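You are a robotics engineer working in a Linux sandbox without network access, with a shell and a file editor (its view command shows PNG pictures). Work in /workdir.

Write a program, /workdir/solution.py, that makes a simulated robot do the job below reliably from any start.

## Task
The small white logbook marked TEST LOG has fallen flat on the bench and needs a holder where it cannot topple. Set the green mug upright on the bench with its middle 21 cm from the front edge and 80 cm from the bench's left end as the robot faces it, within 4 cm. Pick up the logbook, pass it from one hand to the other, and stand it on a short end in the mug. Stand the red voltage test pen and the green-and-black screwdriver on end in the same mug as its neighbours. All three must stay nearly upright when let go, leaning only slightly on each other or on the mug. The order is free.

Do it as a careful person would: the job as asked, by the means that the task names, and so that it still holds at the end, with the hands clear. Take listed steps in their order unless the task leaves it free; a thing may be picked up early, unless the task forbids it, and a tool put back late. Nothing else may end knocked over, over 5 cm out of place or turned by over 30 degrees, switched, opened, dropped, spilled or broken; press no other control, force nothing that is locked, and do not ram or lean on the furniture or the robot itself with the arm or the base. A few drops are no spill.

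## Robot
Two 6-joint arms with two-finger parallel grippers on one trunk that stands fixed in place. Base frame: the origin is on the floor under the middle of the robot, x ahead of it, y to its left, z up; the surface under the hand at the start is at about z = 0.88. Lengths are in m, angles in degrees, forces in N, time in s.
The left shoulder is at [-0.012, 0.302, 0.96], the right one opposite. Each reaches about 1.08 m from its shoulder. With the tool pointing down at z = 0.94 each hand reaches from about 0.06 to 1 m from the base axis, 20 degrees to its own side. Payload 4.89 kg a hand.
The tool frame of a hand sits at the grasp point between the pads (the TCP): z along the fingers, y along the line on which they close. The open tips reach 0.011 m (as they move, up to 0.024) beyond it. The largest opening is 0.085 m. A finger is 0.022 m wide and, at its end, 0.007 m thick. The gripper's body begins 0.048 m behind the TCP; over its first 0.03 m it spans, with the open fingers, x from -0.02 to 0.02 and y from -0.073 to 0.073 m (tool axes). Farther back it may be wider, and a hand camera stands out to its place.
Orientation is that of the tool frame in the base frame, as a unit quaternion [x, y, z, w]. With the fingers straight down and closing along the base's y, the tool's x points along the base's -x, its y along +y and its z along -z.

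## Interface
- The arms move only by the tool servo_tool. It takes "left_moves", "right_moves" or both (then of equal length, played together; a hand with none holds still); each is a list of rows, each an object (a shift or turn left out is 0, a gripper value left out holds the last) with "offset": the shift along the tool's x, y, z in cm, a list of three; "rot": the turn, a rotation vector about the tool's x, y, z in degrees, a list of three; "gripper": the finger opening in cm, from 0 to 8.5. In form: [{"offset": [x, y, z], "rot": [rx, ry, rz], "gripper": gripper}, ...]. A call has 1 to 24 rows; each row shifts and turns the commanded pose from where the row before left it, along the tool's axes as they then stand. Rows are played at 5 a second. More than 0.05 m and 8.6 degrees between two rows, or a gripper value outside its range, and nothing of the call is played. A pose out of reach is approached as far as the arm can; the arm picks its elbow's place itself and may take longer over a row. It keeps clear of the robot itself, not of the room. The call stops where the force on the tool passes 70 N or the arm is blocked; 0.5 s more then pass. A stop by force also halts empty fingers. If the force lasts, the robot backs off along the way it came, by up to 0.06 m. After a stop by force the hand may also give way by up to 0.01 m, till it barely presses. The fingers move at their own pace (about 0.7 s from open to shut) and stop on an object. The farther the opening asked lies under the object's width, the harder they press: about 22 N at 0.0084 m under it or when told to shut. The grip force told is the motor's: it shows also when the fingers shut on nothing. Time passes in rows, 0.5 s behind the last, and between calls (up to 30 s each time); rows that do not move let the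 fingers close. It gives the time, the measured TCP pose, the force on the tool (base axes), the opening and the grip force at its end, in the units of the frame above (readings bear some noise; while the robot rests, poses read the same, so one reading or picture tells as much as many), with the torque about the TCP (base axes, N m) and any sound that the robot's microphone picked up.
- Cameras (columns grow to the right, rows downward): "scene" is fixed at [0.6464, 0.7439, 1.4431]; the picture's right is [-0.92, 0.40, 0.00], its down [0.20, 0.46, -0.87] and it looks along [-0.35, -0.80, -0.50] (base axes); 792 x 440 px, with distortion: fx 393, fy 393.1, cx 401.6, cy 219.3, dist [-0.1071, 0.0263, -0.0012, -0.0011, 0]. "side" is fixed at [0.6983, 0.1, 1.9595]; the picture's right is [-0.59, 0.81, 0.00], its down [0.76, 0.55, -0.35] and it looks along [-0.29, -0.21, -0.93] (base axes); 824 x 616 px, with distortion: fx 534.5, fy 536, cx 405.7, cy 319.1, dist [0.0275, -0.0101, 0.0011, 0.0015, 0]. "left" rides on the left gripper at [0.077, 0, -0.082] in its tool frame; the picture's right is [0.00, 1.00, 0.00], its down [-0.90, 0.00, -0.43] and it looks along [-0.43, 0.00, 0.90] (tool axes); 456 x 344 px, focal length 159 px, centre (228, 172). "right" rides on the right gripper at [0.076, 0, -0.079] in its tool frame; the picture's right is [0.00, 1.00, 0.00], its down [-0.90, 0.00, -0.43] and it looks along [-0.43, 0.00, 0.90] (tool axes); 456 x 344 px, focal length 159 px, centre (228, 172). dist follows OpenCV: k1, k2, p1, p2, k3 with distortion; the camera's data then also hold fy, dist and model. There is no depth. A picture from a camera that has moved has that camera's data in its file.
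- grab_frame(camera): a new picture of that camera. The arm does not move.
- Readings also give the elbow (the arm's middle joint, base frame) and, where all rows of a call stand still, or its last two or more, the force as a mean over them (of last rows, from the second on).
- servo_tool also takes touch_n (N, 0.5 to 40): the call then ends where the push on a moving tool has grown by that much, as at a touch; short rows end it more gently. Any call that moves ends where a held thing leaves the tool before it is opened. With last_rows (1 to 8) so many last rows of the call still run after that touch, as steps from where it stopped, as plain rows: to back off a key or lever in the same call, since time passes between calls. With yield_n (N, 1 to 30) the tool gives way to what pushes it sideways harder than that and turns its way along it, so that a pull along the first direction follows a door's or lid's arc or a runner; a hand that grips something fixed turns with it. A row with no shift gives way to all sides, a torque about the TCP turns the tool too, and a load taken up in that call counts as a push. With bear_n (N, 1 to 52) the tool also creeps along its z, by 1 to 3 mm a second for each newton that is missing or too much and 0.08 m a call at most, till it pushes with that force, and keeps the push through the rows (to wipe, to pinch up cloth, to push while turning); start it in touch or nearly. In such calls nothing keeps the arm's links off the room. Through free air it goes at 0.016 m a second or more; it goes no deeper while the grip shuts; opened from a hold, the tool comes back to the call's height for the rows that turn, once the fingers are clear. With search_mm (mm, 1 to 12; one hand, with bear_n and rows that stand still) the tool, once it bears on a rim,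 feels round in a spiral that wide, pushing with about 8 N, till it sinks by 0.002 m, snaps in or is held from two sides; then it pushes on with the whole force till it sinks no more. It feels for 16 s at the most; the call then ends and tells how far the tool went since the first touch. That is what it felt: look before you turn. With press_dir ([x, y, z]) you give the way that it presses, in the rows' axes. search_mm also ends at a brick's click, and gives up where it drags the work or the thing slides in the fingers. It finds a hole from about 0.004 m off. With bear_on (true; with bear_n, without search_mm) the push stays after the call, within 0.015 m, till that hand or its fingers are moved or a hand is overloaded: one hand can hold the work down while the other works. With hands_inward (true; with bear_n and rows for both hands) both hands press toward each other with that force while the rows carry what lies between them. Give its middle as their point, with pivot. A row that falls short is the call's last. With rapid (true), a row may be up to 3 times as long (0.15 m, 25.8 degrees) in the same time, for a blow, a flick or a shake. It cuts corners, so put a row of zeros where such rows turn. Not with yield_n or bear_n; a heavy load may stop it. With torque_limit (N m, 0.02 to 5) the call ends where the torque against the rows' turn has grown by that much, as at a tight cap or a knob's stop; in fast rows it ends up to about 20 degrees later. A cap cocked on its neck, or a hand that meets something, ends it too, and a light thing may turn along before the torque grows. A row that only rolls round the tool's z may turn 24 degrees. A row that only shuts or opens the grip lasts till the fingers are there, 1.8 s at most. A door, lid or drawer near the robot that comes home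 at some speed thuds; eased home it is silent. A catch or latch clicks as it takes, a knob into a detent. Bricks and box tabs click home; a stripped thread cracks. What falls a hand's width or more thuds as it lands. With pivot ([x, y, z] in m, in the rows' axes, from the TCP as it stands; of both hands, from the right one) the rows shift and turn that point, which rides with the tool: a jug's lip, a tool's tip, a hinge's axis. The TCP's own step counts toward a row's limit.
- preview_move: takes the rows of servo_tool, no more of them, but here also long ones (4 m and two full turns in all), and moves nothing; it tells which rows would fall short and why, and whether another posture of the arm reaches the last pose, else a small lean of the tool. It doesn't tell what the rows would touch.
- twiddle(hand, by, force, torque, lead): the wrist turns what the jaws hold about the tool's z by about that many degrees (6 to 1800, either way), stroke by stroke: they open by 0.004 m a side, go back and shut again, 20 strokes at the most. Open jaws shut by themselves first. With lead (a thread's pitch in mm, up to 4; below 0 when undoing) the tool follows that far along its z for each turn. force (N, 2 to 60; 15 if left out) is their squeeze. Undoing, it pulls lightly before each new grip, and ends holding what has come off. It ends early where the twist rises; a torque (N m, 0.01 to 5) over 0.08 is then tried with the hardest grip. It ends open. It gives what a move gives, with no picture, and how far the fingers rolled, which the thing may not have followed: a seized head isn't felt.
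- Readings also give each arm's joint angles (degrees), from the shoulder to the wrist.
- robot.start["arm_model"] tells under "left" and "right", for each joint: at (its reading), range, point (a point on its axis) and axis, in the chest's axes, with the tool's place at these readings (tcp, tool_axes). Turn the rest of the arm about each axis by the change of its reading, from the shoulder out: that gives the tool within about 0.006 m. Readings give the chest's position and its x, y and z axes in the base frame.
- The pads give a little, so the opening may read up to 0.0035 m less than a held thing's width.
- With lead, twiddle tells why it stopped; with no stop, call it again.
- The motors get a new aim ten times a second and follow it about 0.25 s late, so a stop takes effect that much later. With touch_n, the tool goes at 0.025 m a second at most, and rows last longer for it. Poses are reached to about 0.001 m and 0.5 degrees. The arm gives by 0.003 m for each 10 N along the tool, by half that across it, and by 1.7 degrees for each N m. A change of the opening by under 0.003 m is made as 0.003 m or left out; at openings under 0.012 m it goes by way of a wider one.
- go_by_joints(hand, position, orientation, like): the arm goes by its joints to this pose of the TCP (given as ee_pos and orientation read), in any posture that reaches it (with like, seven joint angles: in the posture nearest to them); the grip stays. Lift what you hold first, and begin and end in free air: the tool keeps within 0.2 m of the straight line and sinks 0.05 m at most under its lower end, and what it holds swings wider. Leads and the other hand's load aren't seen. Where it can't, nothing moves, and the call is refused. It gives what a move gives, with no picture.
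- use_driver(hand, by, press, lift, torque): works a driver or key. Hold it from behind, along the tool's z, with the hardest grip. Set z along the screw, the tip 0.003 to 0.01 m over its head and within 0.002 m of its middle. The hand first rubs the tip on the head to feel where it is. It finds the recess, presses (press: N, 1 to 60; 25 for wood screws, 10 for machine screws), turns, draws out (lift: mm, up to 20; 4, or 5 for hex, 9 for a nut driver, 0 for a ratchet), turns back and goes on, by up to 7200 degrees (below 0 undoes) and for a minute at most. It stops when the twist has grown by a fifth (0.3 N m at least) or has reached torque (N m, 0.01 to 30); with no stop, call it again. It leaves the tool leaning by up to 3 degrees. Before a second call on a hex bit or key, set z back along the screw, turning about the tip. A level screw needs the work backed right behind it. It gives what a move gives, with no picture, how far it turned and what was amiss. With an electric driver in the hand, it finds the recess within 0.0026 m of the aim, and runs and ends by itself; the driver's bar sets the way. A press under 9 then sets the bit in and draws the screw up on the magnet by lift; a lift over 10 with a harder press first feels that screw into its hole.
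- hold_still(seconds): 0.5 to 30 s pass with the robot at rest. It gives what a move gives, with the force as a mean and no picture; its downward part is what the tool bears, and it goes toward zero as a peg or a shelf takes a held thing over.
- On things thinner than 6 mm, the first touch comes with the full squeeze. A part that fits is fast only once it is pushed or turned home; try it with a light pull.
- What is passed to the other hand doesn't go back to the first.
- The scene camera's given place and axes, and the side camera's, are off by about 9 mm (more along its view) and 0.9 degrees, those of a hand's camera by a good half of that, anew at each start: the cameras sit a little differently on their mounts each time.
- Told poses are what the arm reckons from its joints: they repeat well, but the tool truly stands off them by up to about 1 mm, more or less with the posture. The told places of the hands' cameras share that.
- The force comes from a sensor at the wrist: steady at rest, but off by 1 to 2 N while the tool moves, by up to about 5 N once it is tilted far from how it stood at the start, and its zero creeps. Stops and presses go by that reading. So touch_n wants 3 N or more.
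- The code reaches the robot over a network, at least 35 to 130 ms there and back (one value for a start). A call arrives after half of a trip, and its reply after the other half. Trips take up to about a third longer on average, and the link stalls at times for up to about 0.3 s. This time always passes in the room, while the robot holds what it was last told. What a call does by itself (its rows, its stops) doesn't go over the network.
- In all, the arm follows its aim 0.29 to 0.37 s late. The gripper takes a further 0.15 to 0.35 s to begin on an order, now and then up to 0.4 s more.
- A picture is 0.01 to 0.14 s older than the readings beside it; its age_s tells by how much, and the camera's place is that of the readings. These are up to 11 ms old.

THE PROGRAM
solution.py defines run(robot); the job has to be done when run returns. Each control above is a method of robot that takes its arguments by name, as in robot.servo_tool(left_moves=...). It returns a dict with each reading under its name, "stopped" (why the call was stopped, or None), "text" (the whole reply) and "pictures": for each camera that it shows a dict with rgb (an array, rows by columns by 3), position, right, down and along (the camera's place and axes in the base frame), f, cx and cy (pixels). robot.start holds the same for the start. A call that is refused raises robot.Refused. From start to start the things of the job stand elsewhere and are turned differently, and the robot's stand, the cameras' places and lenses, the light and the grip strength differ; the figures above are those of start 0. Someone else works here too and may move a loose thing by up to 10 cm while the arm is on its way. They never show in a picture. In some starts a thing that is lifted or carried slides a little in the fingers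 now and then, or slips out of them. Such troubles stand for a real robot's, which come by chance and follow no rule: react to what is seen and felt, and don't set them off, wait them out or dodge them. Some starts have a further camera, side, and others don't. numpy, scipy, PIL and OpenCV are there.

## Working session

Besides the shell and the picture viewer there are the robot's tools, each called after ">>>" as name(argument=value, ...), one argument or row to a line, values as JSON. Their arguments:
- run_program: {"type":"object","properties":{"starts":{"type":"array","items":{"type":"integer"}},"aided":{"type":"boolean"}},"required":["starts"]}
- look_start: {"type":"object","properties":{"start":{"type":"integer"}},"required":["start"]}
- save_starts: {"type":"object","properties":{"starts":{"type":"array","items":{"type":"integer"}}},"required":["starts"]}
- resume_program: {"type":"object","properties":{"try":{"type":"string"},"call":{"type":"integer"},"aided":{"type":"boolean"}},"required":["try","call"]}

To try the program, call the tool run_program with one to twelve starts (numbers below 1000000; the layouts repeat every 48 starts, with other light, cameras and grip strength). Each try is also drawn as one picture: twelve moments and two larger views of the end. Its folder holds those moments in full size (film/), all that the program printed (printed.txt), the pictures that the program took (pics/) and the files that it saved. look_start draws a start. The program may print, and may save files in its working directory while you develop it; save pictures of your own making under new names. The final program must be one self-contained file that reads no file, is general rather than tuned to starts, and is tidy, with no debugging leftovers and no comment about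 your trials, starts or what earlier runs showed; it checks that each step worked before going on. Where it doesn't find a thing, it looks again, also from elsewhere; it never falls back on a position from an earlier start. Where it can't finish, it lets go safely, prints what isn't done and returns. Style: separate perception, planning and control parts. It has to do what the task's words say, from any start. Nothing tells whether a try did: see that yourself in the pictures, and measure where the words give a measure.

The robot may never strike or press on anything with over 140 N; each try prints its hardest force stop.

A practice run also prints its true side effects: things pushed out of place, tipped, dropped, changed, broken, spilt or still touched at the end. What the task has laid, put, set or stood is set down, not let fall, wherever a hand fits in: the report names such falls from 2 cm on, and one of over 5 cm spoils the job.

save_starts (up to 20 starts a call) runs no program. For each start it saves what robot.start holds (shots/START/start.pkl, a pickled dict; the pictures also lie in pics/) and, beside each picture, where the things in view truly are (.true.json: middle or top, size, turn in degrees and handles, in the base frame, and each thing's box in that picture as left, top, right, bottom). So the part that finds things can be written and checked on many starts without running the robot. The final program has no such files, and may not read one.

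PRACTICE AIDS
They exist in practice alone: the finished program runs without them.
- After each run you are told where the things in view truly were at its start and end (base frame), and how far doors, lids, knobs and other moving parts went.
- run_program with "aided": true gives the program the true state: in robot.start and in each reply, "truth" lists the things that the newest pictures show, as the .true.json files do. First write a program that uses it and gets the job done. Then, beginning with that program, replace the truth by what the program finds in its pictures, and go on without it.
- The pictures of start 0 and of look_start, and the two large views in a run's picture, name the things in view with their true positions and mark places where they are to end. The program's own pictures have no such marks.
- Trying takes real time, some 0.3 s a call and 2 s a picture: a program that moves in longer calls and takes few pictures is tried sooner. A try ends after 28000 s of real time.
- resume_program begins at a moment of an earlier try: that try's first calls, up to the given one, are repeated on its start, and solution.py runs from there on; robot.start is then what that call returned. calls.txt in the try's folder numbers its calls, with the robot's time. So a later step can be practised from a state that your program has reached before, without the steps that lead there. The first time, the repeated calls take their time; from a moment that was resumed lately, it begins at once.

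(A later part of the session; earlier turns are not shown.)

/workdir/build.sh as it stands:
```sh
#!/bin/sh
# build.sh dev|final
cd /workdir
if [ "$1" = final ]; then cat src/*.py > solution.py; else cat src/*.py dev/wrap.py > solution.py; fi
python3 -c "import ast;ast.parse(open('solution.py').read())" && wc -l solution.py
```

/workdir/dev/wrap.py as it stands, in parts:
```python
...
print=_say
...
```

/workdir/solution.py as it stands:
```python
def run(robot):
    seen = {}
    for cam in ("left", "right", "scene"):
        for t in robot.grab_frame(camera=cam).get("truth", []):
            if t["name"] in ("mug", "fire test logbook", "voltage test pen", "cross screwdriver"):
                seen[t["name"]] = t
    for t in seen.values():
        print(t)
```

>>> resume_program(
  try="018_start500003",
  call=150,
  aided=true,
)

```text
start 500003: the program ran to its end; ended at 309 s after 3 calls; force stops 0; side effects: none; picture: runs/022_start500003/film.png
truly, at the start (base frame, m): mug middle [0.578, -0.218, 0.927], turned 124.0 degrees; repair bench top top [0.73, 0.0, 0.88], turned -90.0 degrees; fire test logbook middle [0.405, 0.136, 0.886], turned -111.0 degrees; voltage test pen middle [0.545, 0.298, 0.888], turned -62.0 degrees; cross screwdriver middle [0.405, -0.164, 0.895], turned 85.0 degrees; cable lug middle [0.7, -0.114, 0.886], turned 99.0 degrees; voltage test pen switch middle [0.521, 0.342, 0.899], turned to -20.0 degrees (shut -20.0, open 20.0); sleeved wire splice middle [0.725, -0.32, 0.883], turned 85.0 degrees; cable lug middle [0.745, -0.102, 0.886], turned 92.0 degrees; cartridge fuse middle [0.7, -0.004, 0.89], turned 98.0 degrees; sleeved wire splice middle [0.77, -0.33, 0.883], turned 94.0 degrees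; amber bulb middle [0.73, -0.48, 0.938], turned 90.0 degrees; cartridge fuse middle [0.69, 0.096, 0.89], turned 78.0 degrees; crimping lever middle [0.933, -0.124, 1.143], turned to -0.0 degrees (shut 0.0, open 75.0); cable lug middle [0.79, -0.09, 0.886], turned 85.0 degrees; fuse tester switch middle [0.775, -0.009, 0.915], turned to -20.0 degrees (shut -20.0, open 20.0)
truly, at the end (base frame, m): mug middle [0.554, 0.11, 0.927], turned 124.0 degrees; repair bench top top [0.73, 0.0, 0.88], turned -90.0 degrees; fire test logbook middle [0.573, 0.096, 0.957], turned 0.0 degrees; voltage test pen middle [0.557, 0.116, 0.955], turned -94.0 degrees; cross screwdriver middle [0.55, 0.079, 0.989], turned -102.0 degrees; penlight cell middle [0.5, 0.66, 0.886], turned 170.0 degrees; dead battery tub middle [0.647, -0.615, 0.918], turned 90.0 degrees; amber bulb middle [0.73, -0.48, 0.938], turned 90.0 degrees; daylight bulb middle [0.73, -0.56, 0.938], turned 90.0 degrees; guest room smoke alarm test key middle [0.685, 0.6, 0.911], slid to -0.0 (shut 0.0, open 0.003); guest room remote middle [0.54, 0.73, 0.892], turned -90.0 degrees; voltage test pen switch middle [0.546, 0.119, 1.004], turned to -19.8 degrees (shut -20.0, open 20.0)
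truly, parts that move: voltage test pen switch turns from -20 (shut) to 20 (open) degrees: -20 at the start, -20 to -19.8 on the way, -19.8 at the end; crimping lever turns from 0 (shut) to 75 (open) degrees: -0 at the start, -0 to -0 on the way, -0 at the end; fuse tester switch turns from -20 (shut) to 20 (open) degrees: -20 at the start, -20 to -20 on the way, -20 at the end; guest room smoke alarm test key slides from 0 (shut) to 3 (open) mm: -0 at the start, -0 to -0 on the way, -0 at the end; smoke alarm battery bay spring contact slides from 0 (shut) to 6 (open) mm: -0 at the start, -0 to -0 on the way, -0 at the end; remote battery bay spring contact slides from 0 (shut) to 8 (open) mm: -0 at the start, -0 to -0 on the way, -0 at the end; guest room remote power key slides from 0 (shut) to 3 (open) mm: -0 at the start, -0 to -0 on the way, -0 at the end; counting scale sample key slides from 0 (shut) to 3 (open) mm: -0 at the start, -0 to -0 on the way, -0 at the end
{'name': 'mug', 'centre': [0.554, 0.11, 0.927], 'size': [0.116, 0.078, 0.095], 'yaw': 124.0, 'tilt': 0, 'foot_top_z': [0.88, 0.975], 'handles': [[0.524, 0.155, 0.935]]}
{'name': 'fire test logbook', 'centre': [0.573, 0.096, 0.957], 'size': [0.14, 0.06, 0.012], 'yaw': 0.0, 'tilt': 89, 'foot_top_z': [0.887, 1.027]}
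{'name': 'voltage test pen', 'centre': [0.557, 0.116, 0.955], 'size': [0.135, 0.02, 0.017], 'yaw': -94.0, 'tilt': 90, 'foot_top_z': [0.887, 1.023]}
{'name': 'cross screwdriver', 'centre': [0.55, 0.079, 0.989], 'size': [0.204, 0.034, 0.031], 'yaw': -102.0, 'tilt': 91, 'foot_top_z': [0.886, 1.092], 'handles': [[0.552, 0.083, 0.933]]}
```

```bash
cd /workdir && ./build.sh final && cmp solution.py runs/018_start40/solution.py && cmp solution.py /tmp/fin/solution_final.py && echo identical && python -c "
s=[910001,920006,930011,940020,950029,960038,970043,980052,990057,123456,234567,345678]
print([x%48 for x in s])"
```

```text
1789 solution.py
identical
[17, 38, 11, 36, 13, 38, 11, 36, 9, 0, 39, 30]
```

>>> run_program(
  starts=[912002,912054,912105,912157,912209,912262,912314,912366,912417,912471,912522,912575],
  aided=false,
)

```text
start 912002: the program ran to its end; ended at 335 s after 162 calls; force stops 0; side effects: none; picture: runs/023_start912002/film.png
truly, at the start (base frame, m): mug middle [0.52, -0.261, 0.927], turned 95.0 degrees; repair bench top top [0.73, -0.05, 0.88], turned -90.0 degrees; fire test logbook middle [0.479, 0.457, 0.886], turned 129.0 degrees; voltage test pen middle [0.601, 0.286, 0.888], turned -152.0 degrees; cross screwdriver middle [0.518, -0.067, 0.895], turned -165.0 degrees
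truly, at the end (base frame, m): mug middle [0.562, 0.065, 0.927], turned 94.0 degrees; repair bench top top [0.73, -0.05, 0.88], turned -90.0 degrees; fire test logbook middle [0.572, 0.047, 0.957], turned 23.0 degrees; voltage test pen middle [0.557, 0.068, 0.955], turned -91.0 degrees; cross screwdriver middle [0.549, 0.032, 0.989], turned -99.0 degrees; penlight cell middle [0.5, 0.61, 0.886], turned 170.0 degrees; remote battery bay spring contact middle [0.516, 0.68, 0.908], slid to -0.0 (shut 0.0, open 0.008); guest room remote middle [0.54, 0.68, 0.892], turned -90.0 degrees; amber bulb middle [0.73, -0.53, 0.938], turned 90.0 degrees; guest room smoke alarm test key middle [0.685, 0.55, 0.911], slid to -0.0 (shut 0.0, open 0.003); guest room remote power key middle [0.608, 0.68, 0.899], slid to -0.0 (shut 0.0, open 0.003); dead battery tub middle [0.647, -0.665, 0.918], turned 90.0 degrees; daylight bulb middle [0.73, -0.61, 0.938], turned 90.0 degrees; smoke alarm battery bay spring contact middle [0.732, 0.525, 0.921], slid to -0.0 (shut 0.0, open 0.006)
truly, parts that move: remote battery bay spring contact slides from 0 (shut) to 8 (open) mm: -0 at the start, -0 to -0 on the way, -0 at the end; guest room smoke alarm test key slides from 0 (shut) to 3 (open) mm: -0 at the start, -0 to -0 on the way, -0 at the end; guest room remote power key slides from 0 (shut) to 3 (open) mm: -0 at the start, -0 to -0 on the way, -0 at the end; smoke alarm battery bay spring contact slides from 0 (shut) to 6 (open) mm: -0 at the start, -0 to -0 on the way, -0 at the end; remote tester switch turns from -20 (shut) to 20 (open) degrees: -20 at the start, -20 to -20 on the way, -20 at the end; voltage test pen switch turns from -20 (shut) to 20 (open) degrees: -20 at the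 start, -20 to -19.8 on the way, -19.8 at the end; guest room hair dryer reset key slides from 0 (shut) to 3 (open) mm: -0 at the start, -0 to -0 on the way, -0 at the end; hair dryer fan turns from 0 (shut) to 360 (open) degrees: 0 at the start, 0 to 0 on the way, 0 at the end

start 912054: the program ran to its end; ended at 304 s after 150 calls; force stops 0; side effects: none; picture: runs/023_start912054/film.png
truly, at the start (base frame, m): mug middle [0.502, -0.013, 0.927], turned 161.0 degrees; repair bench top top [0.68, 0.0, 0.88], turned -90.0 degrees; fire test logbook middle [0.46, 0.414, 0.886], turned -109.0 degrees; voltage test pen middle [0.417, 0.584, 0.888], turned 142.0 degrees; cross screwdriver middle [0.337, 0.075, 0.895], turned -99.0 degrees; voltage test pen switch middle [0.456, 0.553, 0.899], turned to -20.0 degrees (shut -20.0, open 20.0)
truly, at the end (base frame, m): mug middle [0.495, 0.105, 0.927], turned 162.0 degrees; repair bench top top [0.68, 0.0, 0.88], turned -90.0 degrees; fire test logbook middle [0.521, 0.099, 0.957], turned 0.0 degrees; voltage test pen middle [0.495, 0.113, 0.954], turned 16.0 degrees; cross screwdriver middle [0.498, 0.082, 0.989], turned -112.0 degrees; amber bulb middle [0.68, -0.48, 0.938], turned 90.0 degrees; dead battery tub middle [0.597, -0.615, 0.918], turned 90.0 degrees; daylight bulb middle [0.68, -0.56, 0.938], turned 90.0 degrees; penlight cell middle [0.45, 0.66, 0.886], turned 170.0 degrees; guest room smoke alarm test key middle [0.635, 0.6, 0.911], slid to -0.0 (shut 0.0, open 0.003); remote battery bay spring contact middle [0.465, 0.73, 0.908], slid to -0.0 (shut 0.0, open 0.008); warm white bulb middle [0.68, -0.64, 0.938], turned 90.0 degrees; smoke alarm battery bay spring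 contact middle [0.682, 0.575, 0.921], slid to -0.0 (shut 0.0, open 0.006); guest room remote middle [0.49, 0.73, 0.892], turned -90.0 degrees; bulb holding block middle [0.68, -0.56, 0.894], turned 90.0 degrees; voltage test pen switch middle [0.477, 0.113, 1.002], turned to -19.8 degrees (shut -20.0, open 20.0)
truly, parts that move: voltage test pen switch turns from -20 (shut) to 20 (open) degrees: -20 at the start, -20 to -19.8 on the way, -19.8 at the end; guest room smoke alarm test key slides from 0 (shut) to 3 (open) mm: -0 at the start, -0 to -0 on the way, -0 at the end; smoke alarm battery bay spring contact slides from 0 (shut) to 6 (open) mm: -0 at the start, -0 to -0 on the way, -0 at the end; guest room remote power key slides from 0 (shut) to 3 (open) mm: -0 at the start, -0 to -0 on the way, -0 at the end; remote battery bay spring contact slides from 0 (shut) to 8 (open) mm: -0 at the start, -0 to -0 on the way, -0 at the end; guest room hair dryer reset key slides from 0 (shut) to 3 (open) mm: -0 at the start, -0 to -0 on the way, -0 at the end; remote tester switch turns from -20 (shut) to 20 (open) degrees: -20 at the start, -20 to -20 on the way, -20 at the end; hair dryer fan turns from 0 (shut) to 360 (open) degrees: 0 at the start, 0 to 0 on the way, 0 at the end

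start 912105: the program ran to its end; ended at 344 s after 166 calls; force stops 0; side effects: none; picture: runs/023_start912105/film.png
truly, at the start (base frame, m): mug middle [0.467, -0.508, 0.927], turned -138.0 degrees; repair bench top top [0.68, -0.1, 0.88], turned -90.0 degrees; fire test logbook middle [0.374, 0.142, 0.886], turned -98.0 degrees; voltage test pen middle [0.438, 0.349, 0.888], turned 12.0 degrees; cross screwdriver middle [0.334, -0.173, 0.895], turned 81.0 degrees; amber bulb middle [0.68, -0.58, 0.938], turned 90.0 degrees; sleeved wire splice middle [0.675, -0.42, 0.883], turned 85.0 degrees; daylight bulb middle [0.68, -0.66, 0.938], turned 90.0 degrees; sleeved wire splice middle [0.72, -0.43, 0.883], turned 94.0 degrees; cable lug middle [0.65, -0.214, 0.886], turned 99.0 degrees; dead battery tub middle [0.597, -0.715, 0.918], turned 90.0 degrees; shrinker lid middle [0.85, -0.394, 0.966], turned to -0.0 degrees (shut 0.0, open 100.0); bulb holding block middle [0.68, -0.66, 0.894], turned 90.0 degrees; sleeve shrinker dial middle [0.838, -0.51, 0.95], turned to 0.0 degrees (shut 0.0, open 120.0); warm white bulb middle [0.68, -0.74, 0.938], turned 90.0 degrees; cable lug middle [0.695, -0.202, 0.886], turned 92.0 degrees
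truly, at the end (base frame, m): mug middle [0.498, -0.013, 0.927], turned -138.0 degrees; repair bench top top [0.68, -0.1, 0.88], turned -90.0 degrees; fire test logbook middle [0.521, -0.001, 0.957], turned -144.0 degrees; voltage test pen middle [0.504, 0.019, 0.955], turned -96.0 degrees; cross screwdriver middle [0.494, -0.01, 0.988], turned 177.0 degrees; penlight cell middle [0.45, 0.56, 0.886], turned 170.0 degrees; guest room remote middle [0.49, 0.63, 0.892], turned -90.0 degrees; guest room smoke alarm test key middle [0.635, 0.5, 0.911], slid to -0.0 (shut 0.0, open 0.003); guest room remote power key middle [0.558, 0.63, 0.899], slid to -0.0 (shut 0.0, open 0.003); amber bulb middle [0.68, -0.58, 0.938], turned 90.0 degrees; smoke alarm battery bay spring contact middle [0.682, 0.475, 0.921], slid to -0.0 (shut 0.0, open 0.006); guest room smoke alarm middle [0.67, 0.5, 0.899], turned -90.0 degrees; daylight bulb middle [0.68, -0.66, 0.938], turned 90.0 degrees; sponge middle [0.41, 0.745, 0.896]; dead battery tub middle [0.597, -0.715, 0.918], turned 90.0 degrees; sleeved wire splice middle [0.675, -0.42, 0.883], turned 85.0 degrees
truly, parts that move: shrinker lid turns from 0 (shut) to 100 (open) degrees: -0 at the start, -0 to -0 on the way, -0 at the end; sleeve shrinker dial turns from 0 (shut) to 120 (open) degrees: 0 at the start, 0 to 0 on the way, 0 at the end; voltage test pen switch turns from -20 (shut) to 20 (open) degrees: -20 at the start, -20 to -19.8 on the way, -19.8 at the end; guest room remote power key slides from 0 (shut) to 3 (open) mm: -0 at the start, -0 to -0 on the way, -0 at the end; guest room smoke alarm test key slides from 0 (shut) to 3 (open) mm: -0 at the start, -0 to -0 on the way, -0 at the end; remote battery bay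 spring contact slides from 0 (shut) to 8 (open) mm: -0 at the start, -0 to -0 on the way, -0 at the end; smoke alarm battery bay spring contact slides from 0 (shut) to 6 (open) mm: -0 at the start, -0 to -0 on the way, -0 at the end; remote tester switch turns from -20 (shut) to 20 (open) degrees: -20 at the start, -20 to -20 on the way, -20 at the end
Setback: the mug could not be grasped.

start 912157: the program ran to its end; ended at 351 s after 164 calls; force stops 0; side effects: none; picture: runs/023_start912157/film.png
truly, at the start (base frame, m): mug middle [0.381, -0.172, 0.927], turned -90.0 degrees; repair bench top top [0.73, 0.0, 0.88], turned -90.0 degrees; fire test logbook middle [0.52, 0.542, 0.886], turned -136.0 degrees; voltage test pen middle [0.584, 0.26, 0.888], turned -30.0 degrees; cross screwdriver middle [0.43, -0.018, 0.895], turned 16.0 degrees; voltage test pen switch middle [0.54, 0.285, 0.899], turned to -20.0 degrees (shut -20.0, open 20.0); cartridge fuse middle [0.69, 0.216, 0.89], turned 78.0 degrees
truly, at the end (base frame, m): mug middle [0.561, 0.084, 0.927], turned -92.0 degrees; repair bench top top [0.73, 0.0, 0.88], turned -90.0 degrees; fire test logbook middle [0.571, 0.102, 0.957], turned 77.0 degrees; voltage test pen middle [0.554, 0.122, 0.955], turned -96.0 degrees; cross screwdriver middle [0.544, 0.092, 0.988], turned 176.0 degrees; penlight cell middle [0.5, 0.66, 0.886], turned 170.0 degrees; dead battery tub middle [0.647, -0.615, 0.918], turned 90.0 degrees; amber bulb middle [0.73, -0.48, 0.938], turned 90.0 degrees; remote battery bay spring contact middle [0.516, 0.73, 0.908], slid to -0.0 (shut 0.0, open 0.008); daylight bulb middle [0.73, -0.56, 0.938], turned 90.0 degrees; guest room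 smoke alarm test key middle [0.685, 0.6, 0.911], slid to -0.0 (shut 0.0, open 0.003); voltage test pen switch middle [0.544, 0.126, 1.004], turned to -19.8 degrees (shut -20.0, open 20.0); guest room remote middle [0.54, 0.73, 0.892], turned -90.0 degrees
truly, parts that move: voltage test pen switch turns from -20 (shut) to 20 (open) degrees: -20 at the start, -20 to -19.8 on the way, -19.8 at the end; guest room smoke alarm test key slides from 0 (shut) to 3 (open) mm: -0 at the start, -0 to -0 on the way, -0 at the end; smoke alarm battery bay spring contact slides from 0 (shut) to 6 (open) mm: -0 at the start, -0 to -0 on the way, -0 at the end; remote battery bay spring contact slides from 0 (shut) to 8 (open) mm: -0 at the start, -0 to -0 on the way, -0 at the end; guest room remote power key slides from 0 (shut) to 3 (open) mm: -0 at the start, -0 to -0 on the way, -0 at the end; remote tester switch turns from -20 (shut) to 20 (open) degrees: -20 at the start, -20 to -20 on the way, -20 at the end; guest room hair dryer reset key slides from 0 (shut) to 3 (open) mm: -0 at the start, -0 to -0 on the way, -0 at the end; fuse tester switch turns from -20 (shut) to 20 (open) degrees: -20 at the start, -20 to -20 on the way, -20 at the end

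start 912209: the program ran to its end; ended at 318 s after 151 calls; force stops 0; side effects: none; picture: runs/023_start912209/film.png
truly, at the start (base frame, m): mug middle [0.612, -0.346, 0.927], turned -41.0 degrees; repair bench top top [0.73, -0.1, 0.88], turned -90.0 degrees; fire test logbook middle [0.399, 0.279, 0.886], turned 108.0 degrees; voltage test pen middle [0.629, 0.242, 0.888], turned -101.0 degrees; cross screwdriver middle [0.447, -0.183, 0.895], turned 73.0 degrees; cartridge fuse middle [0.69, 0.133, 0.89], turned 78.0 degrees; voltage test pen switch middle [0.639, 0.291, 0.899], turned to -20.0 degrees (shut -20.0, open 20.0); cartridge fuse middle [0.7, 0.033, 0.89], turned 98.0 degrees; cable lug middle [0.7, -0.214, 0.886], turned 99.0 degrees; fuse tester switch middle [0.775, 0.028, 0.915], turned to -20.0 degrees (shut -20.0, open 20.0)
truly, at the end (base frame, m): mug middle [0.574, -0.013, 0.927], turned -40.0 degrees; repair bench top top [0.73, -0.1, 0.88], turned -90.0 degrees; fire test logbook middle [0.57, -0.002, 0.957], turned -21.0 degrees; voltage test pen middle [0.554, 0.019, 0.955], turned -95.0 degrees; cross screwdriver middle [0.542, -0.011, 0.988], turned -179.0 degrees; penlight cell middle [0.5, 0.56, 0.886], turned 170.0 degrees; remote battery bay spring contact middle [0.516, 0.63, 0.908], slid to -0.0 (shut 0.0, open 0.008); guest room remote middle [0.54, 0.63, 0.892], turned -90.0 degrees; guest room remote power key middle [0.608, 0.63, 0.899], slid to -0.0 (shut 0.0, open 0.003); guest room smoke alarm test key middle [0.685, 0.5, 0.911], slid to -0.0 (shut 0.0, open 0.003); remote tester switch middle [0.572, 0.725, 0.919], turned to -20.0 degrees (shut -20.0, open 20.0); amber bulb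 middle [0.73, -0.58, 0.938], turned 90.0 degrees; sponge middle [0.46, 0.745, 0.896]; left hinge screw head middle [0.39, -0.805, 0.935], turned to 0.0 degrees (shut 0.0, open 360.0); smoke alarm battery bay spring contact middle [0.732, 0.475, 0.921], slid to -0.0 (shut 0.0, open 0.006)
truly, parts that move: voltage test pen switch turns from -20 (shut) to 20 (open) degrees: -20 at the start, -20 to -19.8 on the way, -19.8 at the end; fuse tester switch turns from -20 (shut) to 20 (open) degrees: -20 at the start, -20 to -20 on the way, -20 at the end; left hinge screw head turns from 0 (shut) to 360 (open) degrees: 0 at the start, 0 to 0 on the way, 0 at the end; remote battery bay spring contact slides from 0 (shut) to 8 (open) mm: -0 at the start, -0 to -0 on the way, -0 at the end; guest room remote power key slides from 0 (shut) to 3 (open) mm: -0 at the start, -0 to -0 on the way, -0 at the end; remote tester switch turns from -20 (shut) to 20 (open) degrees: -20 at the start, -20 to -20 on the way, -20 at the end; guest room smoke alarm test key slides from 0 (shut) to 3 (open) mm: -0 at the start, -0 to -0 on the way, -0 at the end; smoke alarm battery bay spring contact slides from 0 (shut) to 6 (open) mm: -0 at the start, -0 to -0 on the way, -0 at the end

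start 912262: the program ran to its end; ended at 379 s after 176 calls; force stops 0; side effects: none; picture: runs/023_start912262/film.png
truly, at the start (base frame, m): mug middle [0.585, -0.338, 0.927], turned -16.0 degrees; repair bench top top [0.73, -0.1, 0.88], turned -90.0 degrees; fire test logbook middle [0.403, 0.087, 0.886], turned 113.0 degrees; voltage test pen middle [0.684, 0.236, 0.888], turned 60.0 degrees; cross screwdriver middle [0.485, -0.166, 0.895], turned -131.0 degrees; cable lug middle [0.7, -0.214, 0.886], turned 99.0 degrees; cable lug middle [0.745, -0.202, 0.886], turned 92.0 degrees; voltage test pen switch middle [0.659, 0.193, 0.899], turned to -20.0 degrees (shut -20.0, open 20.0); sleeved wire splice middle [0.725, -0.42, 0.883], turned 85.0 degrees; cartridge fuse middle [0.69, 0.076, 0.89], turned 78.0 degrees
truly, at the end (base frame, m): mug middle [0.578, -0.009, 0.927], turned -15.0 degrees; repair bench top top [0.73, -0.1, 0.88], turned -90.0 degrees; fire test logbook middle [0.57, -0.003, 0.957], turned -164.0 degrees; voltage test pen middle [0.554, 0.016, 0.955], turned -98.0 degrees; cross screwdriver middle [0.543, -0.013, 0.988], turned -180.0 degrees; penlight cell middle [0.5, 0.56, 0.886], turned 170.0 degrees; guest room remote middle [0.54, 0.63, 0.892], turned -90.0 degrees; guest room smoke alarm test key middle [0.685, 0.5, 0.911], slid to -0.0 (shut 0.0, open 0.003); sponge middle [0.46, 0.745, 0.896]; amber bulb middle [0.73, -0.58, 0.938], turned 90.0 degrees; smoke alarm battery bay spring contact middle [0.732, 0.475, 0.921], slid to -0.0 (shut 0.0, open 0.006); left hinge screw head middle [0.39, -0.805, 0.935], turned to 0.0 degrees (shut 0.0, open 360.0)
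truly, parts that move: voltage test pen switch turns from -20 (shut) to 20 (open) degrees: -20 at the start, -20 to -19.8 on the way, -19.8 at the end; left hinge screw head turns from 0 (shut) to 360 (open) degrees: 0 at the start, 0 to 0 on the way, 0 at the end; remote battery bay spring contact slides from 0 (shut) to 8 (open) mm: -0 at the start, -0 to -0 on the way, -0 at the end; guest room remote power key slides from 0 (shut) to 3 (open) mm: -0 at the start, -0 to -0 on the way, -0 at the end; guest room smoke alarm test key slides from 0 (shut) to 3 (open) mm: -0 at the start, -0 to -0 on the way, -0 at the end; smoke alarm battery bay spring contact slides from 0 (shut) to 6 (open) mm: -0 at the start, -0 to -0 on the way, -0 at the end; counting scale sample key slides from 0 (shut) to 3 (open) mm: -0 at the start, -0 to -0 on the way, -0 at the end; remote tester switch turns from -20 (shut) to 20 (open) degrees: -20 at the start, -20 to -20 on the way, -20 at the end
Setback: the screwdriver could not be grasped.

start 912314: the program ran to its end; ended at 372 s after 175 calls; force stops 0; side effects: none; picture: runs/023_start912314/film.png
truly, at the start (base frame, m): mug middle [0.478, -0.484, 0.927], turned 56.0 degrees; repair bench top top [0.68, -0.1, 0.88], turned -90.0 degrees; fire test logbook middle [0.422, 0.314, 0.886], turned -37.0 degrees; voltage test pen middle [0.584, 0.357, 0.888], turned -51.0 degrees; cross screwdriver middle [0.354, -0.047, 0.895], turned -101.0 degrees; cable lug middle [0.65, -0.214, 0.886], turned 99.0 degrees; crimping lever middle [0.883, -0.224, 1.143], turned to -0.0 degrees (shut 0.0, open 75.0); cable lug middle [0.695, -0.202, 0.886], turned 92.0 degrees; sleeved wire splice middle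 [0.675, -0.42, 0.883], turned 85.0 degrees; cartridge fuse middle [0.64, 0.108, 0.89], turned 78.0 degrees; cable lug middle [0.74, -0.19, 0.886], turned 85.0 degrees
truly, at the end (base frame, m): mug middle [0.522, 0.013, 0.927], turned 57.0 degrees; repair bench top top [0.68, -0.1, 0.88], turned -90.0 degrees; fire test logbook middle [0.521, -0.002, 0.957], turned -177.0 degrees; voltage test pen middle [0.506, 0.018, 0.955], turned -93.0 degrees; cross screwdriver middle [0.496, -0.011, 0.988], turned 179.0 degrees; penlight cell middle [0.45, 0.56, 0.886], turned 170.0 degrees; remote battery bay spring contact middle [0.466, 0.63, 0.908], slid to -0.0 (shut 0.0, open 0.008); guest room remote middle [0.49, 0.63, 0.892], turned -90.0 degrees; guest room smoke alarm test key middle [0.635, 0.5, 0.911], slid to -0.0 (shut 0.0, open 0.003); guest room remote power key middle [0.558, 0.63, 0.899], slid to -0.0 (shut 0.0, open 0.003); amber bulb middle [0.68, -0.58, 0.938], turned 90.0 degrees; smoke alarm battery bay spring contact middle [0.682, 0.475, 0.921], slid to -0.0 (shut 0.0, open 0.006); remote tester switch middle [0.522, 0.725, 0.919], turned to -20.0 degrees (shut -20.0, open 20.0); guest room smoke alarm middle [0.67, 0.5, 0.899], turned -90.0 degrees; daylight bulb middle [0.68, -0.66, 0.938], turned 90.0 degrees; sponge middle [0.41, 0.745, 0.896]
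truly, parts that move: crimping lever turns from 0 (shut) to 75 (open) degrees: -0 at the start, -0 to -0 on the way, -0 at the end; guest room remote power key slides from 0 (shut) to 3 (open) mm: -0 at the start, -0 to -0 on the way, -0 at the end; guest room smoke alarm test key slides from 0 (shut) to 3 (open) mm: -0 at the start, -0 to -0 on the way, -0 at the end; remote battery bay spring contact slides from 0 (shut) to 8 (open) mm: -0 at the start, -0 to -0 on the way, -0 at the end; remote tester switch turns from -20 (shut) to 20 (open) degrees: -20 at the start, -20 to -20 on the way, -20 at the end; smoke alarm battery bay spring contact slides from 0 (shut) to 6 (open) mm: -0 at the start, -0 to -0 on the way, -0 at the end; voltage test pen switch turns from -20 (shut) to 20 (open) degrees: -20 at the start, -20 to -19.8 on the way, -19.8 at the end; guest room hair dryer reset key slides from 0 (shut) to 3 (open) mm: -0 at the start, -0 to -0 on the way, -0 at the end
Setback: the logbook has slipped out of the fingers.

start 912366: the program ran to its end; ended at 333 s after 161 calls; force stops 0; side effects: none; picture: runs/023_start912366/film.png
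truly, at the start (base frame, m): mug middle [0.595, -0.292, 0.927], turned -2.0 degrees; repair bench top top [0.73, -0.05, 0.88], turned -90.0 degrees; fire test logbook middle [0.412, 0.395, 0.886], turned 5.0 degrees; voltage test pen middle [0.64, 0.339, 0.888], turned -174.0 degrees; cross screwdriver middle [0.426, 0.026, 0.895], turned -69.0 degrees; cable lug middle [0.7, -0.164, 0.886], turned 99.0 degrees; cable lug middle [0.745, -0.152, 0.886], turned 92.0 degrees; cartridge fuse middle [0.739, 0.0, 0.89], turned 98.0 degrees; voltage test pen switch middle [0.689, 0.344, 0.899], turned to -20.0 degrees (shut -20.0, open 20.0); battery drawer middle [0.519, -0.05, 0.757], slid to 0.0 (shut 0.0, open 0.36)
truly, at the end (base frame, m): mug middle [0.58, 0.046, 0.927], turned 1.0 degrees; repair bench top top [0.73, -0.05, 0.88], turned -90.0 degrees; fire test logbook middle [0.572, 0.045, 0.957], turned 180.0 degrees; voltage test pen middle [0.555, 0.065, 0.955], turned -95.0 degrees; cross screwdriver middle [0.549, 0.029, 0.989], turned -103.0 degrees; penlight cell middle [0.5, 0.61, 0.886], turned 170.0 degrees; remote battery bay spring contact middle [0.516, 0.68, 0.908], slid to -0.0 (shut 0.0, open 0.008); guest room remote middle [0.54, 0.68, 0.892], turned -90.0 degrees; amber bulb middle [0.73, -0.53, 0.938], turned 90.0 degrees; guest room smoke alarm test key middle [0.685, 0.55, 0.911], slid to -0.0 (shut 0.0, open 0.003); guest room remote power key middle [0.608, 0.68, 0.899], slid to -0.0 (shut 0.0, open 0.003); dead battery tub middle [0.647, -0.665, 0.918], turned 90.0 degrees; daylight bulb middle [0.73, -0.61, 0.938], turned 90.0 degrees; smoke alarm battery bay spring contact middle [0.732, 0.525, 0.921], slid to -0.0 (shut 0.0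, open 0.006)
truly, parts that move: voltage test pen switch turns from -20 (shut) to 20 (open) degrees: -20 at the start, -20 to -19.8 on the way, -19.8 at the end; battery drawer slides from 0 (shut) to 360 (open) mm: 0 at the start, 0 to 0 on the way, 0 at the end; remote battery bay spring contact slides from 0 (shut) to 8 (open) mm: -0 at the start, -0 to -0 on the way, -0 at the end; guest room smoke alarm test key slides from 0 (shut) to 3 (open) mm: -0 at the start, -0 to -0 on the way, -0 at the end; guest room remote power key slides from 0 (shut) to 3 (open) mm: -0 at the start, -0 to -0 on the way, -0 at the end; smoke alarm battery bay spring contact slides from 0 (shut) to 6 (open) mm: -0 at the start, -0 to -0 on the way, -0 at the end; remote tester switch turns from -20 (shut) to 20 (open) degrees: -20 at the start, -20 to -20 on the way, -20 at the end; counting scale sample key slides from 0 (shut) to 3 (open) mm: -0 at the start, -0 to -0 on the way, -0 at the end

start 912417: the program ran to its end; ended at 357 s after 168 calls; force stops 0; side effects: none; picture: runs/023_start912417/film.png
truly, at the start (base frame, m): mug middle [0.499, -0.282, 0.927], turned 38.0 degrees; repair bench top top [0.78, -0.05, 0.88], turned -90.0 degrees; fire test logbook middle [0.517, 0.384, 0.886], turned -96.0 degrees; voltage test pen middle [0.665, 0.263, 0.888], turned 156.0 degrees; cross screwdriver middle [0.444, 0.034, 0.895], turned -110.0 degrees
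truly, at the end (base frame, m): mug middle [0.625, 0.06, 0.927], turned 40.0 degrees; repair bench top top [0.78, -0.05, 0.88], turned -90.0 degrees; fire test logbook middle [0.621, 0.049, 0.957], turned 76.0 degrees; voltage test pen middle [0.605, 0.069, 0.955], turned -95.0 degrees; cross screwdriver middle [0.594, 0.039, 0.988], turned 179.0 degrees; penlight cell middle [0.55, 0.61, 0.886], turned 170.0 degrees; remote battery bay spring contact middle [0.566, 0.68, 0.908], slid to -0.0 (shut 0.0, open 0.008); guest room remote middle [0.59, 0.68, 0.892], turned -90.0 degrees
truly, parts that move: remote battery bay spring contact slides from 0 (shut) to 8 (open) mm: -0 at the start, -0 to -0 on the way, -0 at the end; guest room smoke alarm test key slides from 0 (shut) to 3 (open) mm: -0 at the start, -0 to -0 on the way, -0 at the end; smoke alarm battery bay spring contact slides from 0 (shut) to 6 (open) mm: -0 at the start, -0 to -0 on the way, -0 at the end; guest room remote power key slides from 0 (shut) to 3 (open) mm: -0 at the start, -0 to -0 on the way, -0 at the end; remote tester switch turns from -20 (shut) to 20 (open) degrees: -20 at the start, -20 to -20 on the way, -20 at the end; voltage test pen switch turns from -20 (shut) to 20 (open) degrees: -20 at the start, -20 to -19.8 on the way, -19.8 at the end; guest room hair dryer reset key slides from 0 (shut) to 3 (open) mm: -0 at the start, -0 to -0 on the way, -0 at the end; fuse tester switch turns from -20 (shut) to 20 (open) degrees: -20 at the start, -20 to -20 on the way, -20 at the end
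Setback: the test pen could not be grasped.

start 912471: the program ran to its end; ended at 357 s after 174 calls; force stops 0; side effects: none; picture: runs/023_start912471/film.png
truly, at the start (base frame, m): mug middle [0.526, -0.262, 0.927], turned 90.0 degrees; repair bench top top [0.78, -0.05, 0.88], turned -90.0 degrees; fire test logbook middle [0.606, 0.249, 0.886], turned -161.0 degrees; voltage test pen middle [0.583, 0.417, 0.888], turned 101.0 degrees; cross screwdriver middle [0.454, 0.003, 0.895], turned -71.0 degrees; voltage test pen switch middle [0.592, 0.369, 0.899], turned to -20.0 degrees (shut -20.0, open 20.0); cartridge fuse middle [0.696, 0.1, 0.89], turned 78.0 degrees; cartridge fuse middle [0.706, 0.0, 0.89], turned 98.0 degrees; cable lug middle [0.75, -0.164, 0.886], turned 99.0 degrees
truly, at the end (base frame, m): mug middle [0.612, 0.064, 0.927], turned 88.0 degrees; repair bench top top [0.78, -0.05, 0.88], turned -90.0 degrees; fire test logbook middle [0.622, 0.046, 0.957], turned 119.0 degrees; voltage test pen middle [0.604, 0.066, 0.955], turned -95.0 degrees; cross screwdriver middle [0.594, 0.038, 0.988], turned 176.0 degrees; penlight cell middle [0.55, 0.61, 0.886], turned 170.0 degrees; left hinge screw head middle [0.44, -0.755, 0.935], turned to 0.0 degrees (shut 0.0, open 360.0); guest room remote middle [0.59, 0.68, 0.892], turned -90.0 degrees
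truly, parts that move: voltage test pen switch turns from -20 (shut) to 20 (open) degrees: -20 at the start, -20 to -19.8 on the way, -19.8 at the end; left hinge screw head turns from 0 (shut) to 360 (open) degrees: 0 at the start, 0 to 0 on the way, 0 at the end; remote battery bay spring contact slides from 0 (shut) to 8 (open) mm: -0 at the start, -0 to -0 on the way, -0 at the end; guest room remote power key slides from 0 (shut) to 3 (open) mm: -0 at the start, -0 to -0 on the way, -0 at the end; guest room smoke alarm test key slides from 0 (shut) to 3 (open) mm: -0 at the start, -0 to -0 on the way, -0 at the end; remote tester switch turns from -20 (shut) to 20 (open) degrees: -20 at the start, -20 to -20 on the way, -20 at the end; smoke alarm battery bay spring contact slides from 0 (shut) to 6 (open) mm: -0 at the start, -0 to -0 on the way, -0 at the end; counting scale sample key slides from 0 (shut) to 3 (open) mm: -0 at the start, -0 to -0 on the way, -0 at the end
Setback: the logbook has slipped out of the fingers.

start 912522: the program ran to its end; ended at 335 s after 161 calls; force stops 0; side effects: none; picture: runs/023_start912522/film.png
truly, at the start (base frame, m): mug middle [0.59, -0.275, 0.927], turned 69.0 degrees; repair bench top top [0.78, -0.1, 0.88], turned -90.0 degrees; fire test logbook middle [0.524, 0.249, 0.886], turned 63.0 degrees; voltage test pen middle [0.666, 0.334, 0.888], turned -103.0 degrees; cross screwdriver middle [0.441, -0.12, 0.895], turned 71.0 degrees; cable lug middle [0.75, -0.214, 0.886], turned 99.0 degrees; sleeved wire splice middle [0.775, -0.42, 0.883], turned 85.0 degrees; voltage test pen switch middle [0.677, 0.382, 0.899], turned to -20.0 degrees (shut -20.0, open 20.0); cable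 lug middle [0.795, -0.202, 0.886], turned 92.0 degrees; sleeved wire splice middle [0.82, -0.43, 0.883], turned 94.0 degrees; amber bulb middle [0.78, -0.58, 0.938], turned 90.0 degrees; cartridge fuse middle [0.75, -0.087, 0.89], turned 98.0 degrees; cable lug middle [0.84, -0.19, 0.886], turned 85.0 degrees; crimping lever middle [0.983, -0.224, 1.143], turned to -0.0 degrees (shut 0.0, open 75.0); fuse tester switch middle [0.825, -0.092, 0.915], turned to -20.0 degrees (shut -20.0, open 20.0)
truly, at the end (base frame, m): mug middle [0.619, 0.014, 0.927], turned 69.0 degrees; repair bench top top [0.78, -0.1, 0.88], turned -90.0 degrees; fire test logbook middle [0.621, -0.003, 0.957], turned -156.0 degrees; voltage test pen middle [0.605, 0.014, 0.954], turned 1.0 degrees; cross screwdriver middle [0.595, -0.012, 0.988], turned 178.0 degrees; penlight cell middle [0.55, 0.56, 0.886], turned 170.0 degrees; remote battery bay spring contact middle [0.566, 0.63, 0.908], slid to -0.0 (shut 0.0, open 0.008); guest room remote middle [0.59, 0.63, 0.892], turned -90.0 degrees; guest room remote power key middle [0.658, 0.63, 0.899], slid to -0.0 (shut 0.0, open 0.003); sponge middle [0.51, 0.745, 0.896]
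truly, parts that move: voltage test pen switch turns from -20 (shut) to 20 (open) degrees: -20 at the start, -20 to -19.8 on the way, -19.8 at the end; crimping lever turns from 0 (shut) to 75 (open) degrees: -0 at the start, -0 to -0 on the way, -0 at the end; fuse tester switch turns from -20 (shut) to 20 (open) degrees: -20 at the start, -20 to -20 on the way, -20 at the end; remote battery bay spring contact slides from 0 (shut) to 8 (open) mm: -0 at the start, -0 to -0 on the way, -0 at the end; guest room remote power key slides from 0 (shut) to 3 (open) mm: -0 at the start, -0 to -0 on the way, -0 at the end; guest room smoke alarm test key slides from 0 (shut) to 3 (open) mm: -0 at the start, -0 to -0 on the way, -0 at the end; smoke alarm battery bay spring contact slides from 0 (shut) to 6 (open) mm: -0 at the start, -0 to -0 on the way, -0 at the end; remote tester switch turns from -20 (shut) to 20 (open) degrees: -20 at the start, -20 to -20 on the way, -20 at the end

start 912575: the program ran to its end; ended at 314 s after 151 calls; force stops 0; side effects: none; picture: runs/023_start912575/film.png
truly, at the start (base frame, m): mug middle [0.548, 0.034, 0.927], turned -159.0 degrees; repair bench top top [0.68, 0.0, 0.88], turned -90.0 degrees; fire test logbook middle [0.362, 0.538, 0.886], turned -111.0 degrees; voltage test pen middle [0.581, 0.385, 0.888], turned 48.0 degrees; cross screwdriver middle [0.348, -0.013, 0.895], turned 105.0 degrees; voltage test pen switch middle [0.548, 0.348, 0.899], turned to -20.0 degrees (shut -20.0, open 20.0); guest room smoke alarm test key middle [0.635, 0.6, 0.911], slid to -0.0 (shut 0.0, open 0.003); smoke alarm battery bay spring contact middle [0.682, 0.575, 0.921], slid to -0.0 (shut 0.0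, open 0.006); penlight cell middle [0.45, 0.66, 0.886], turned 170.0 degrees; guest room hair dryer reset key middle [0.77, 0.44, 0.953], slid to -0.0 (shut 0.0, open 0.003); cable lug middle [0.65, -0.114, 0.886], turned 99.0 degrees; cartridge fuse middle [0.65, 0.126, 0.89], turned 98.0 degrees; guest room smoke alarm middle [0.67, 0.6, 0.899], turned -90.0 degrees; cartridge fuse middle [0.64, 0.226, 0.89], turned 78.0 degrees; remote battery bay spring contact middle [0.465, 0.73, 0.908], slid to -0.0 (shut 0.0, open 0.008); battery drawer middle [0.469, 0.0, 0.757], slid to 0.0 (shut 0.0, open 0.36)
truly, at the end (base frame, m): mug middle [0.499, 0.096, 0.927], turned -159.0 degrees; repair bench top top [0.68, 0.0, 0.88], turned -90.0 degrees; fire test logbook middle [0.526, 0.103, 0.957], turned 0.0 degrees; voltage test pen middle [0.508, 0.122, 0.955], turned -93.0 degrees; cross screwdriver middle [0.503, 0.085, 0.989], turned -93.0 degrees; amber bulb middle [0.68, -0.48, 0.938], turned 90.0 degrees; penlight cell middle [0.45, 0.66, 0.886], turned 170.0 degrees; daylight bulb middle [0.68, -0.56, 0.938], turned 90.0 degrees; dead battery tub middle [0.597, -0.615, 0.918], turned 90.0 degrees; guest room smoke alarm test key middle [0.635, 0.6, 0.911], slid to -0.0 (shut 0.0, open 0.003); remote battery bay spring contact middle [0.465, 0.73, 0.908], slid to -0.0 (shut 0.0, open 0.008); warm white bulb middle [0.68, -0.64, 0.938], turned 90.0 degrees; smoke alarm battery bay spring contact middle [0.682, 0.575, 0.921], slid to -0.0 (shut 0.0, open 0.006); voltage test pen switch middle [0.497, 0.126, 1.004], turned to -19.8 degrees (shut -20.0, open 20.0); guest room remote middle [0.49, 0.73, 0.892], turned -90.0 degrees; guest room smoke alarm middle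 [0.67, 0.6, 0.899], turned -90.0 degrees
truly, parts that move: voltage test pen switch turns from -20 (shut) to 20 (open) degrees: -20 at the start, -20 to -19.8 on the way, -19.8 at the end; guest room smoke alarm test key slides from 0 (shut) to 3 (open) mm: -0 at the start, -0 to -0 on the way, -0 at the end; smoke alarm battery bay spring contact slides from 0 (shut) to 6 (open) mm: -0 at the start, -0 to -0 on the way, -0 at the end; guest room hair dryer reset key slides from 0 (shut) to 3 (open) mm: -0 at the start, -0 to -0 on the way, -0 at the end; remote battery bay spring contact slides from 0 (shut) to 8 (open) mm: -0 at the start, -0 to -0 on the way, -0 at the end; battery drawer slides from 0 (shut) to 360 (open) mm: 0 at the start, 0 to 0 on the way, 0 at the end; guest room remote power key slides from 0 (shut) to 3 (open) mm: -0 at the start, -0 to -0 on the way, -0 at the end; remote tester switch turns from -20 (shut) to 20 (open) degrees: -20 at the start, -20 to -20 on the way, -20 at the end
```

```bash
cd /workdir && python - <<'EOF'
import cv2, numpy as np, glob
ims=[]
for s in [912002, 912054, 912105, 912157, 912209, 912262, 912314, 912366, 912417, 912471, 912522, 912575]:
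    ps=sorted(glob.glob(f'runs/023_start{s}/pics/*.png'))
    im=cv2.imread(ps[-2]); im=cv2.resize(im,(400,302))
    cv2.putText(im,str(s),(4,16),0,0.5,(0,255,255),1); ims.append(im)
cv2.imwrite('/tmp/fin/last2.png',np.vstack([np.hstack(ims[i:i+4]) for i in range(0,12,4)]))
rows={912002:((0.73,-0.05),(0.562,0.065),94),912054:((0.68,0),(0.495,0.105),162),912105:((0.68,-0.1),(0.498,-0.013),-138),
912157:((0.73,0),(0.561,0.084),-92),912209:((0.73,-0.1),(0.574,-0.013),-40),912262:((0.73,-0.1),(0.578,-0.009),-15),
912314:((0.68,-0.1),(0.522,0.013),57),912366:((0.73,-0.05),(0.58,0.046),1),912417:((0.78,-0.05),(0.625,0.06),40),
912471:((0.78,-0.05),(0.612,0.064),88),912522:((0.78,-0.1),(0.619,0.014),69),912575:((0.68,0),(0.499,0.096),-159)}
for s,(b,m,t) in rows.items():
    goal=np.array(b)+(-0.17,0.10); m=np.array(m); ax=m-0.019*np.array([np.cos(np.radians(t)),np.sin(np.radians(t))])
    print(s,"axis off %.1f cm, box middle off %.1f cm"%(100*np.linalg.norm(ax-goal),100*np.linalg.norm(m-goal)))
EOF
cat > solution.py <<'EOF'
def run(robot):
    seen = {}
    for cam in ("left", "right", "scene"):
        for t in robot.grab_frame(camera=cam).get("truth", []):
            if t["name"] in ("mug", "fire test logbook", "voltage test pen", "cross screwdriver"):
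                seen[t["name"]] = t
    for t in seen.values():
        print(t)
EOF
```

```text
912002 axis off 0.5 cm, box middle off 1.5 cm
912054 axis off 0.3 cm, box middle off 1.6 cm
912105 axis off 0.2 cm, box middle off 1.8 cm
912157 axis off 0.3 cm, box middle off 1.6 cm
912209 axis off 0.1 cm, box middle off 1.9 cm
912262 axis off 0.4 cm, box middle off 2.0 cm
912314 axis off 0.3 cm, box middle off 1.8 cm
912366 axis off 0.4 cm, box middle off 2.0 cm
912417 axis off 0.2 cm, box middle off 1.8 cm
912471 axis off 0.5 cm, box middle off 1.4 cm
912522 axis off 0.4 cm, box middle off 1.7 cm
912575 axis off 0.7 cm, box middle off 1.2 cm
```

View /tmp/fin/last2.png

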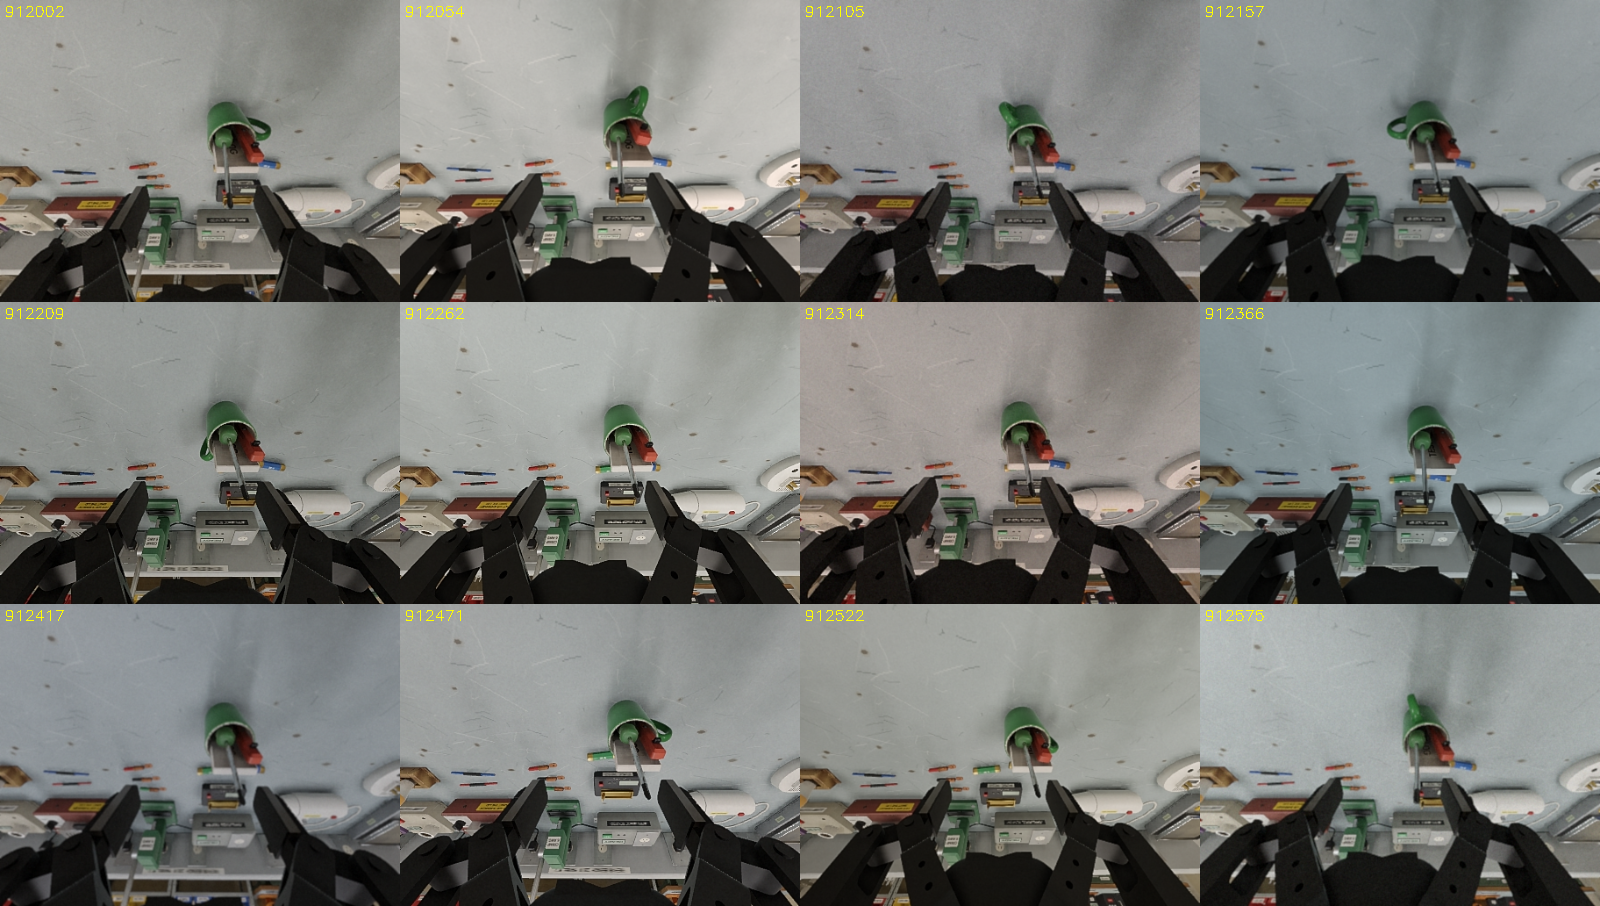

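>>> resume_program(
  try="023_start912054",
  call=150,
  aided=true,
)

```text
start 912054: the program ran to its end; ended at 304 s after 3 calls; force stops 0; side effects: none; picture: runs/024_start912054/film.png
truly, at the start (base frame, m): mug middle [0.502, -0.013, 0.927], turned 161.0 degrees; repair bench top top [0.68, 0.0, 0.88], turned -90.0 degrees; fire test logbook middle [0.46, 0.414, 0.886], turned -109.0 degrees; voltage test pen middle [0.417, 0.584, 0.888], turned 142.0 degrees; cross screwdriver middle [0.337, 0.075, 0.895], turned -99.0 degrees; voltage test pen switch middle [0.456, 0.553, 0.899], turned to -20.0 degrees (shut -20.0, open 20.0)
truly, at the end (base frame, m): mug middle [0.495, 0.105, 0.927], turned 162.0 degrees; repair bench top top [0.68, 0.0, 0.88], turned -90.0 degrees; fire test logbook middle [0.521, 0.099, 0.957], turned 0.0 degrees; voltage test pen middle [0.495, 0.113, 0.954], turned 16.0 degrees; cross screwdriver middle [0.498, 0.082, 0.989], turned -112.0 degrees; amber bulb middle [0.68, -0.48, 0.938], turned 90.0 degrees; dead battery tub middle [0.597, -0.615, 0.918], turned 90.0 degrees; daylight bulb middle [0.68, -0.56, 0.938], turned 90.0 degrees; penlight cell middle [0.45, 0.66, 0.886], turned 170.0 degrees; guest room smoke alarm test key middle [0.635, 0.6, 0.911], slid to -0.0 (shut 0.0, open 0.003); remote battery bay spring contact middle [0.465, 0.73, 0.908], slid to -0.0 (shut 0.0, open 0.008); warm white bulb middle [0.68, -0.64, 0.938], turned 90.0 degrees; smoke alarm battery bay spring contact middle [0.682, 0.575, 0.921], slid to -0.0 (shut 0.0, open 0.006); guest room remote middle [0.49, 0.73, 0.892], turned -90.0 degrees; bulb holding block middle [0.68, -0.56, 0.894], turned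 90.0 degrees; voltage test pen switch middle [0.477, 0.113, 1.002], turned to -19.8 degrees (shut -20.0, open 20.0)
truly, parts that move: voltage test pen switch turns from -20 (shut) to 20 (open) degrees: -20 at the start, -20 to -19.8 on the way, -19.8 at the end; guest room smoke alarm test key slides from 0 (shut) to 3 (open) mm: -0 at the start, -0 to -0 on the way, -0 at the end; smoke alarm battery bay spring contact slides from 0 (shut) to 6 (open) mm: -0 at the start, -0 to -0 on the way, -0 at the end; guest room remote power key slides from 0 (shut) to 3 (open) mm: -0 at the start, -0 to -0 on the way, -0 at the end; remote battery bay spring contact slides from 0 (shut) to 8 (open) mm: -0 at the start, -0 to -0 on the way, -0 at the end; guest room hair dryer reset key slides from 0 (shut) to 3 (open) mm: -0 at the start, -0 to -0 on the way, -0 at the end; fuse tester switch turns from -20 (shut) to 20 (open) degrees: -20 at the start, -20 to -20 on the way, -20 at the end; fuse tester clips spring contact slides from 0 (shut) to 7 (open) mm: -0 at the start, -0 to -0 on the way, -0 at the end
{'name': 'mug', 'centre': [0.495, 0.105, 0.927], 'size': [0.116, 0.078, 0.095], 'yaw': 162.0, 'tilt': 0, 'foot_top_z': [0.88, 0.975], 'handles': [[0.444, 0.122, 0.935]]}
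{'name': 'fire test logbook', 'centre': [0.521, 0.099, 0.957], 'size': [0.14, 0.06, 0.012], 'yaw': 0.0, 'tilt': 90, 'foot_top_z': [0.887, 1.027]}
{'name': 'voltage test pen', 'centre': [0.495, 0.113, 0.954], 'size': [0.135, 0.02, 0.017], 'yaw': 16.0, 'tilt': 98, 'foot_top_z': [0.886, 1.023]}
{'name': 'cross screwdriver', 'centre': [0.498, 0.082, 0.989], 'size': [0.204, 0.034, 0.031], 'yaw': -112.0, 'tilt': 92, 'foot_top_z': [0.886, 1.092], 'handles': [[0.5, 0.087, 0.933]]}
```

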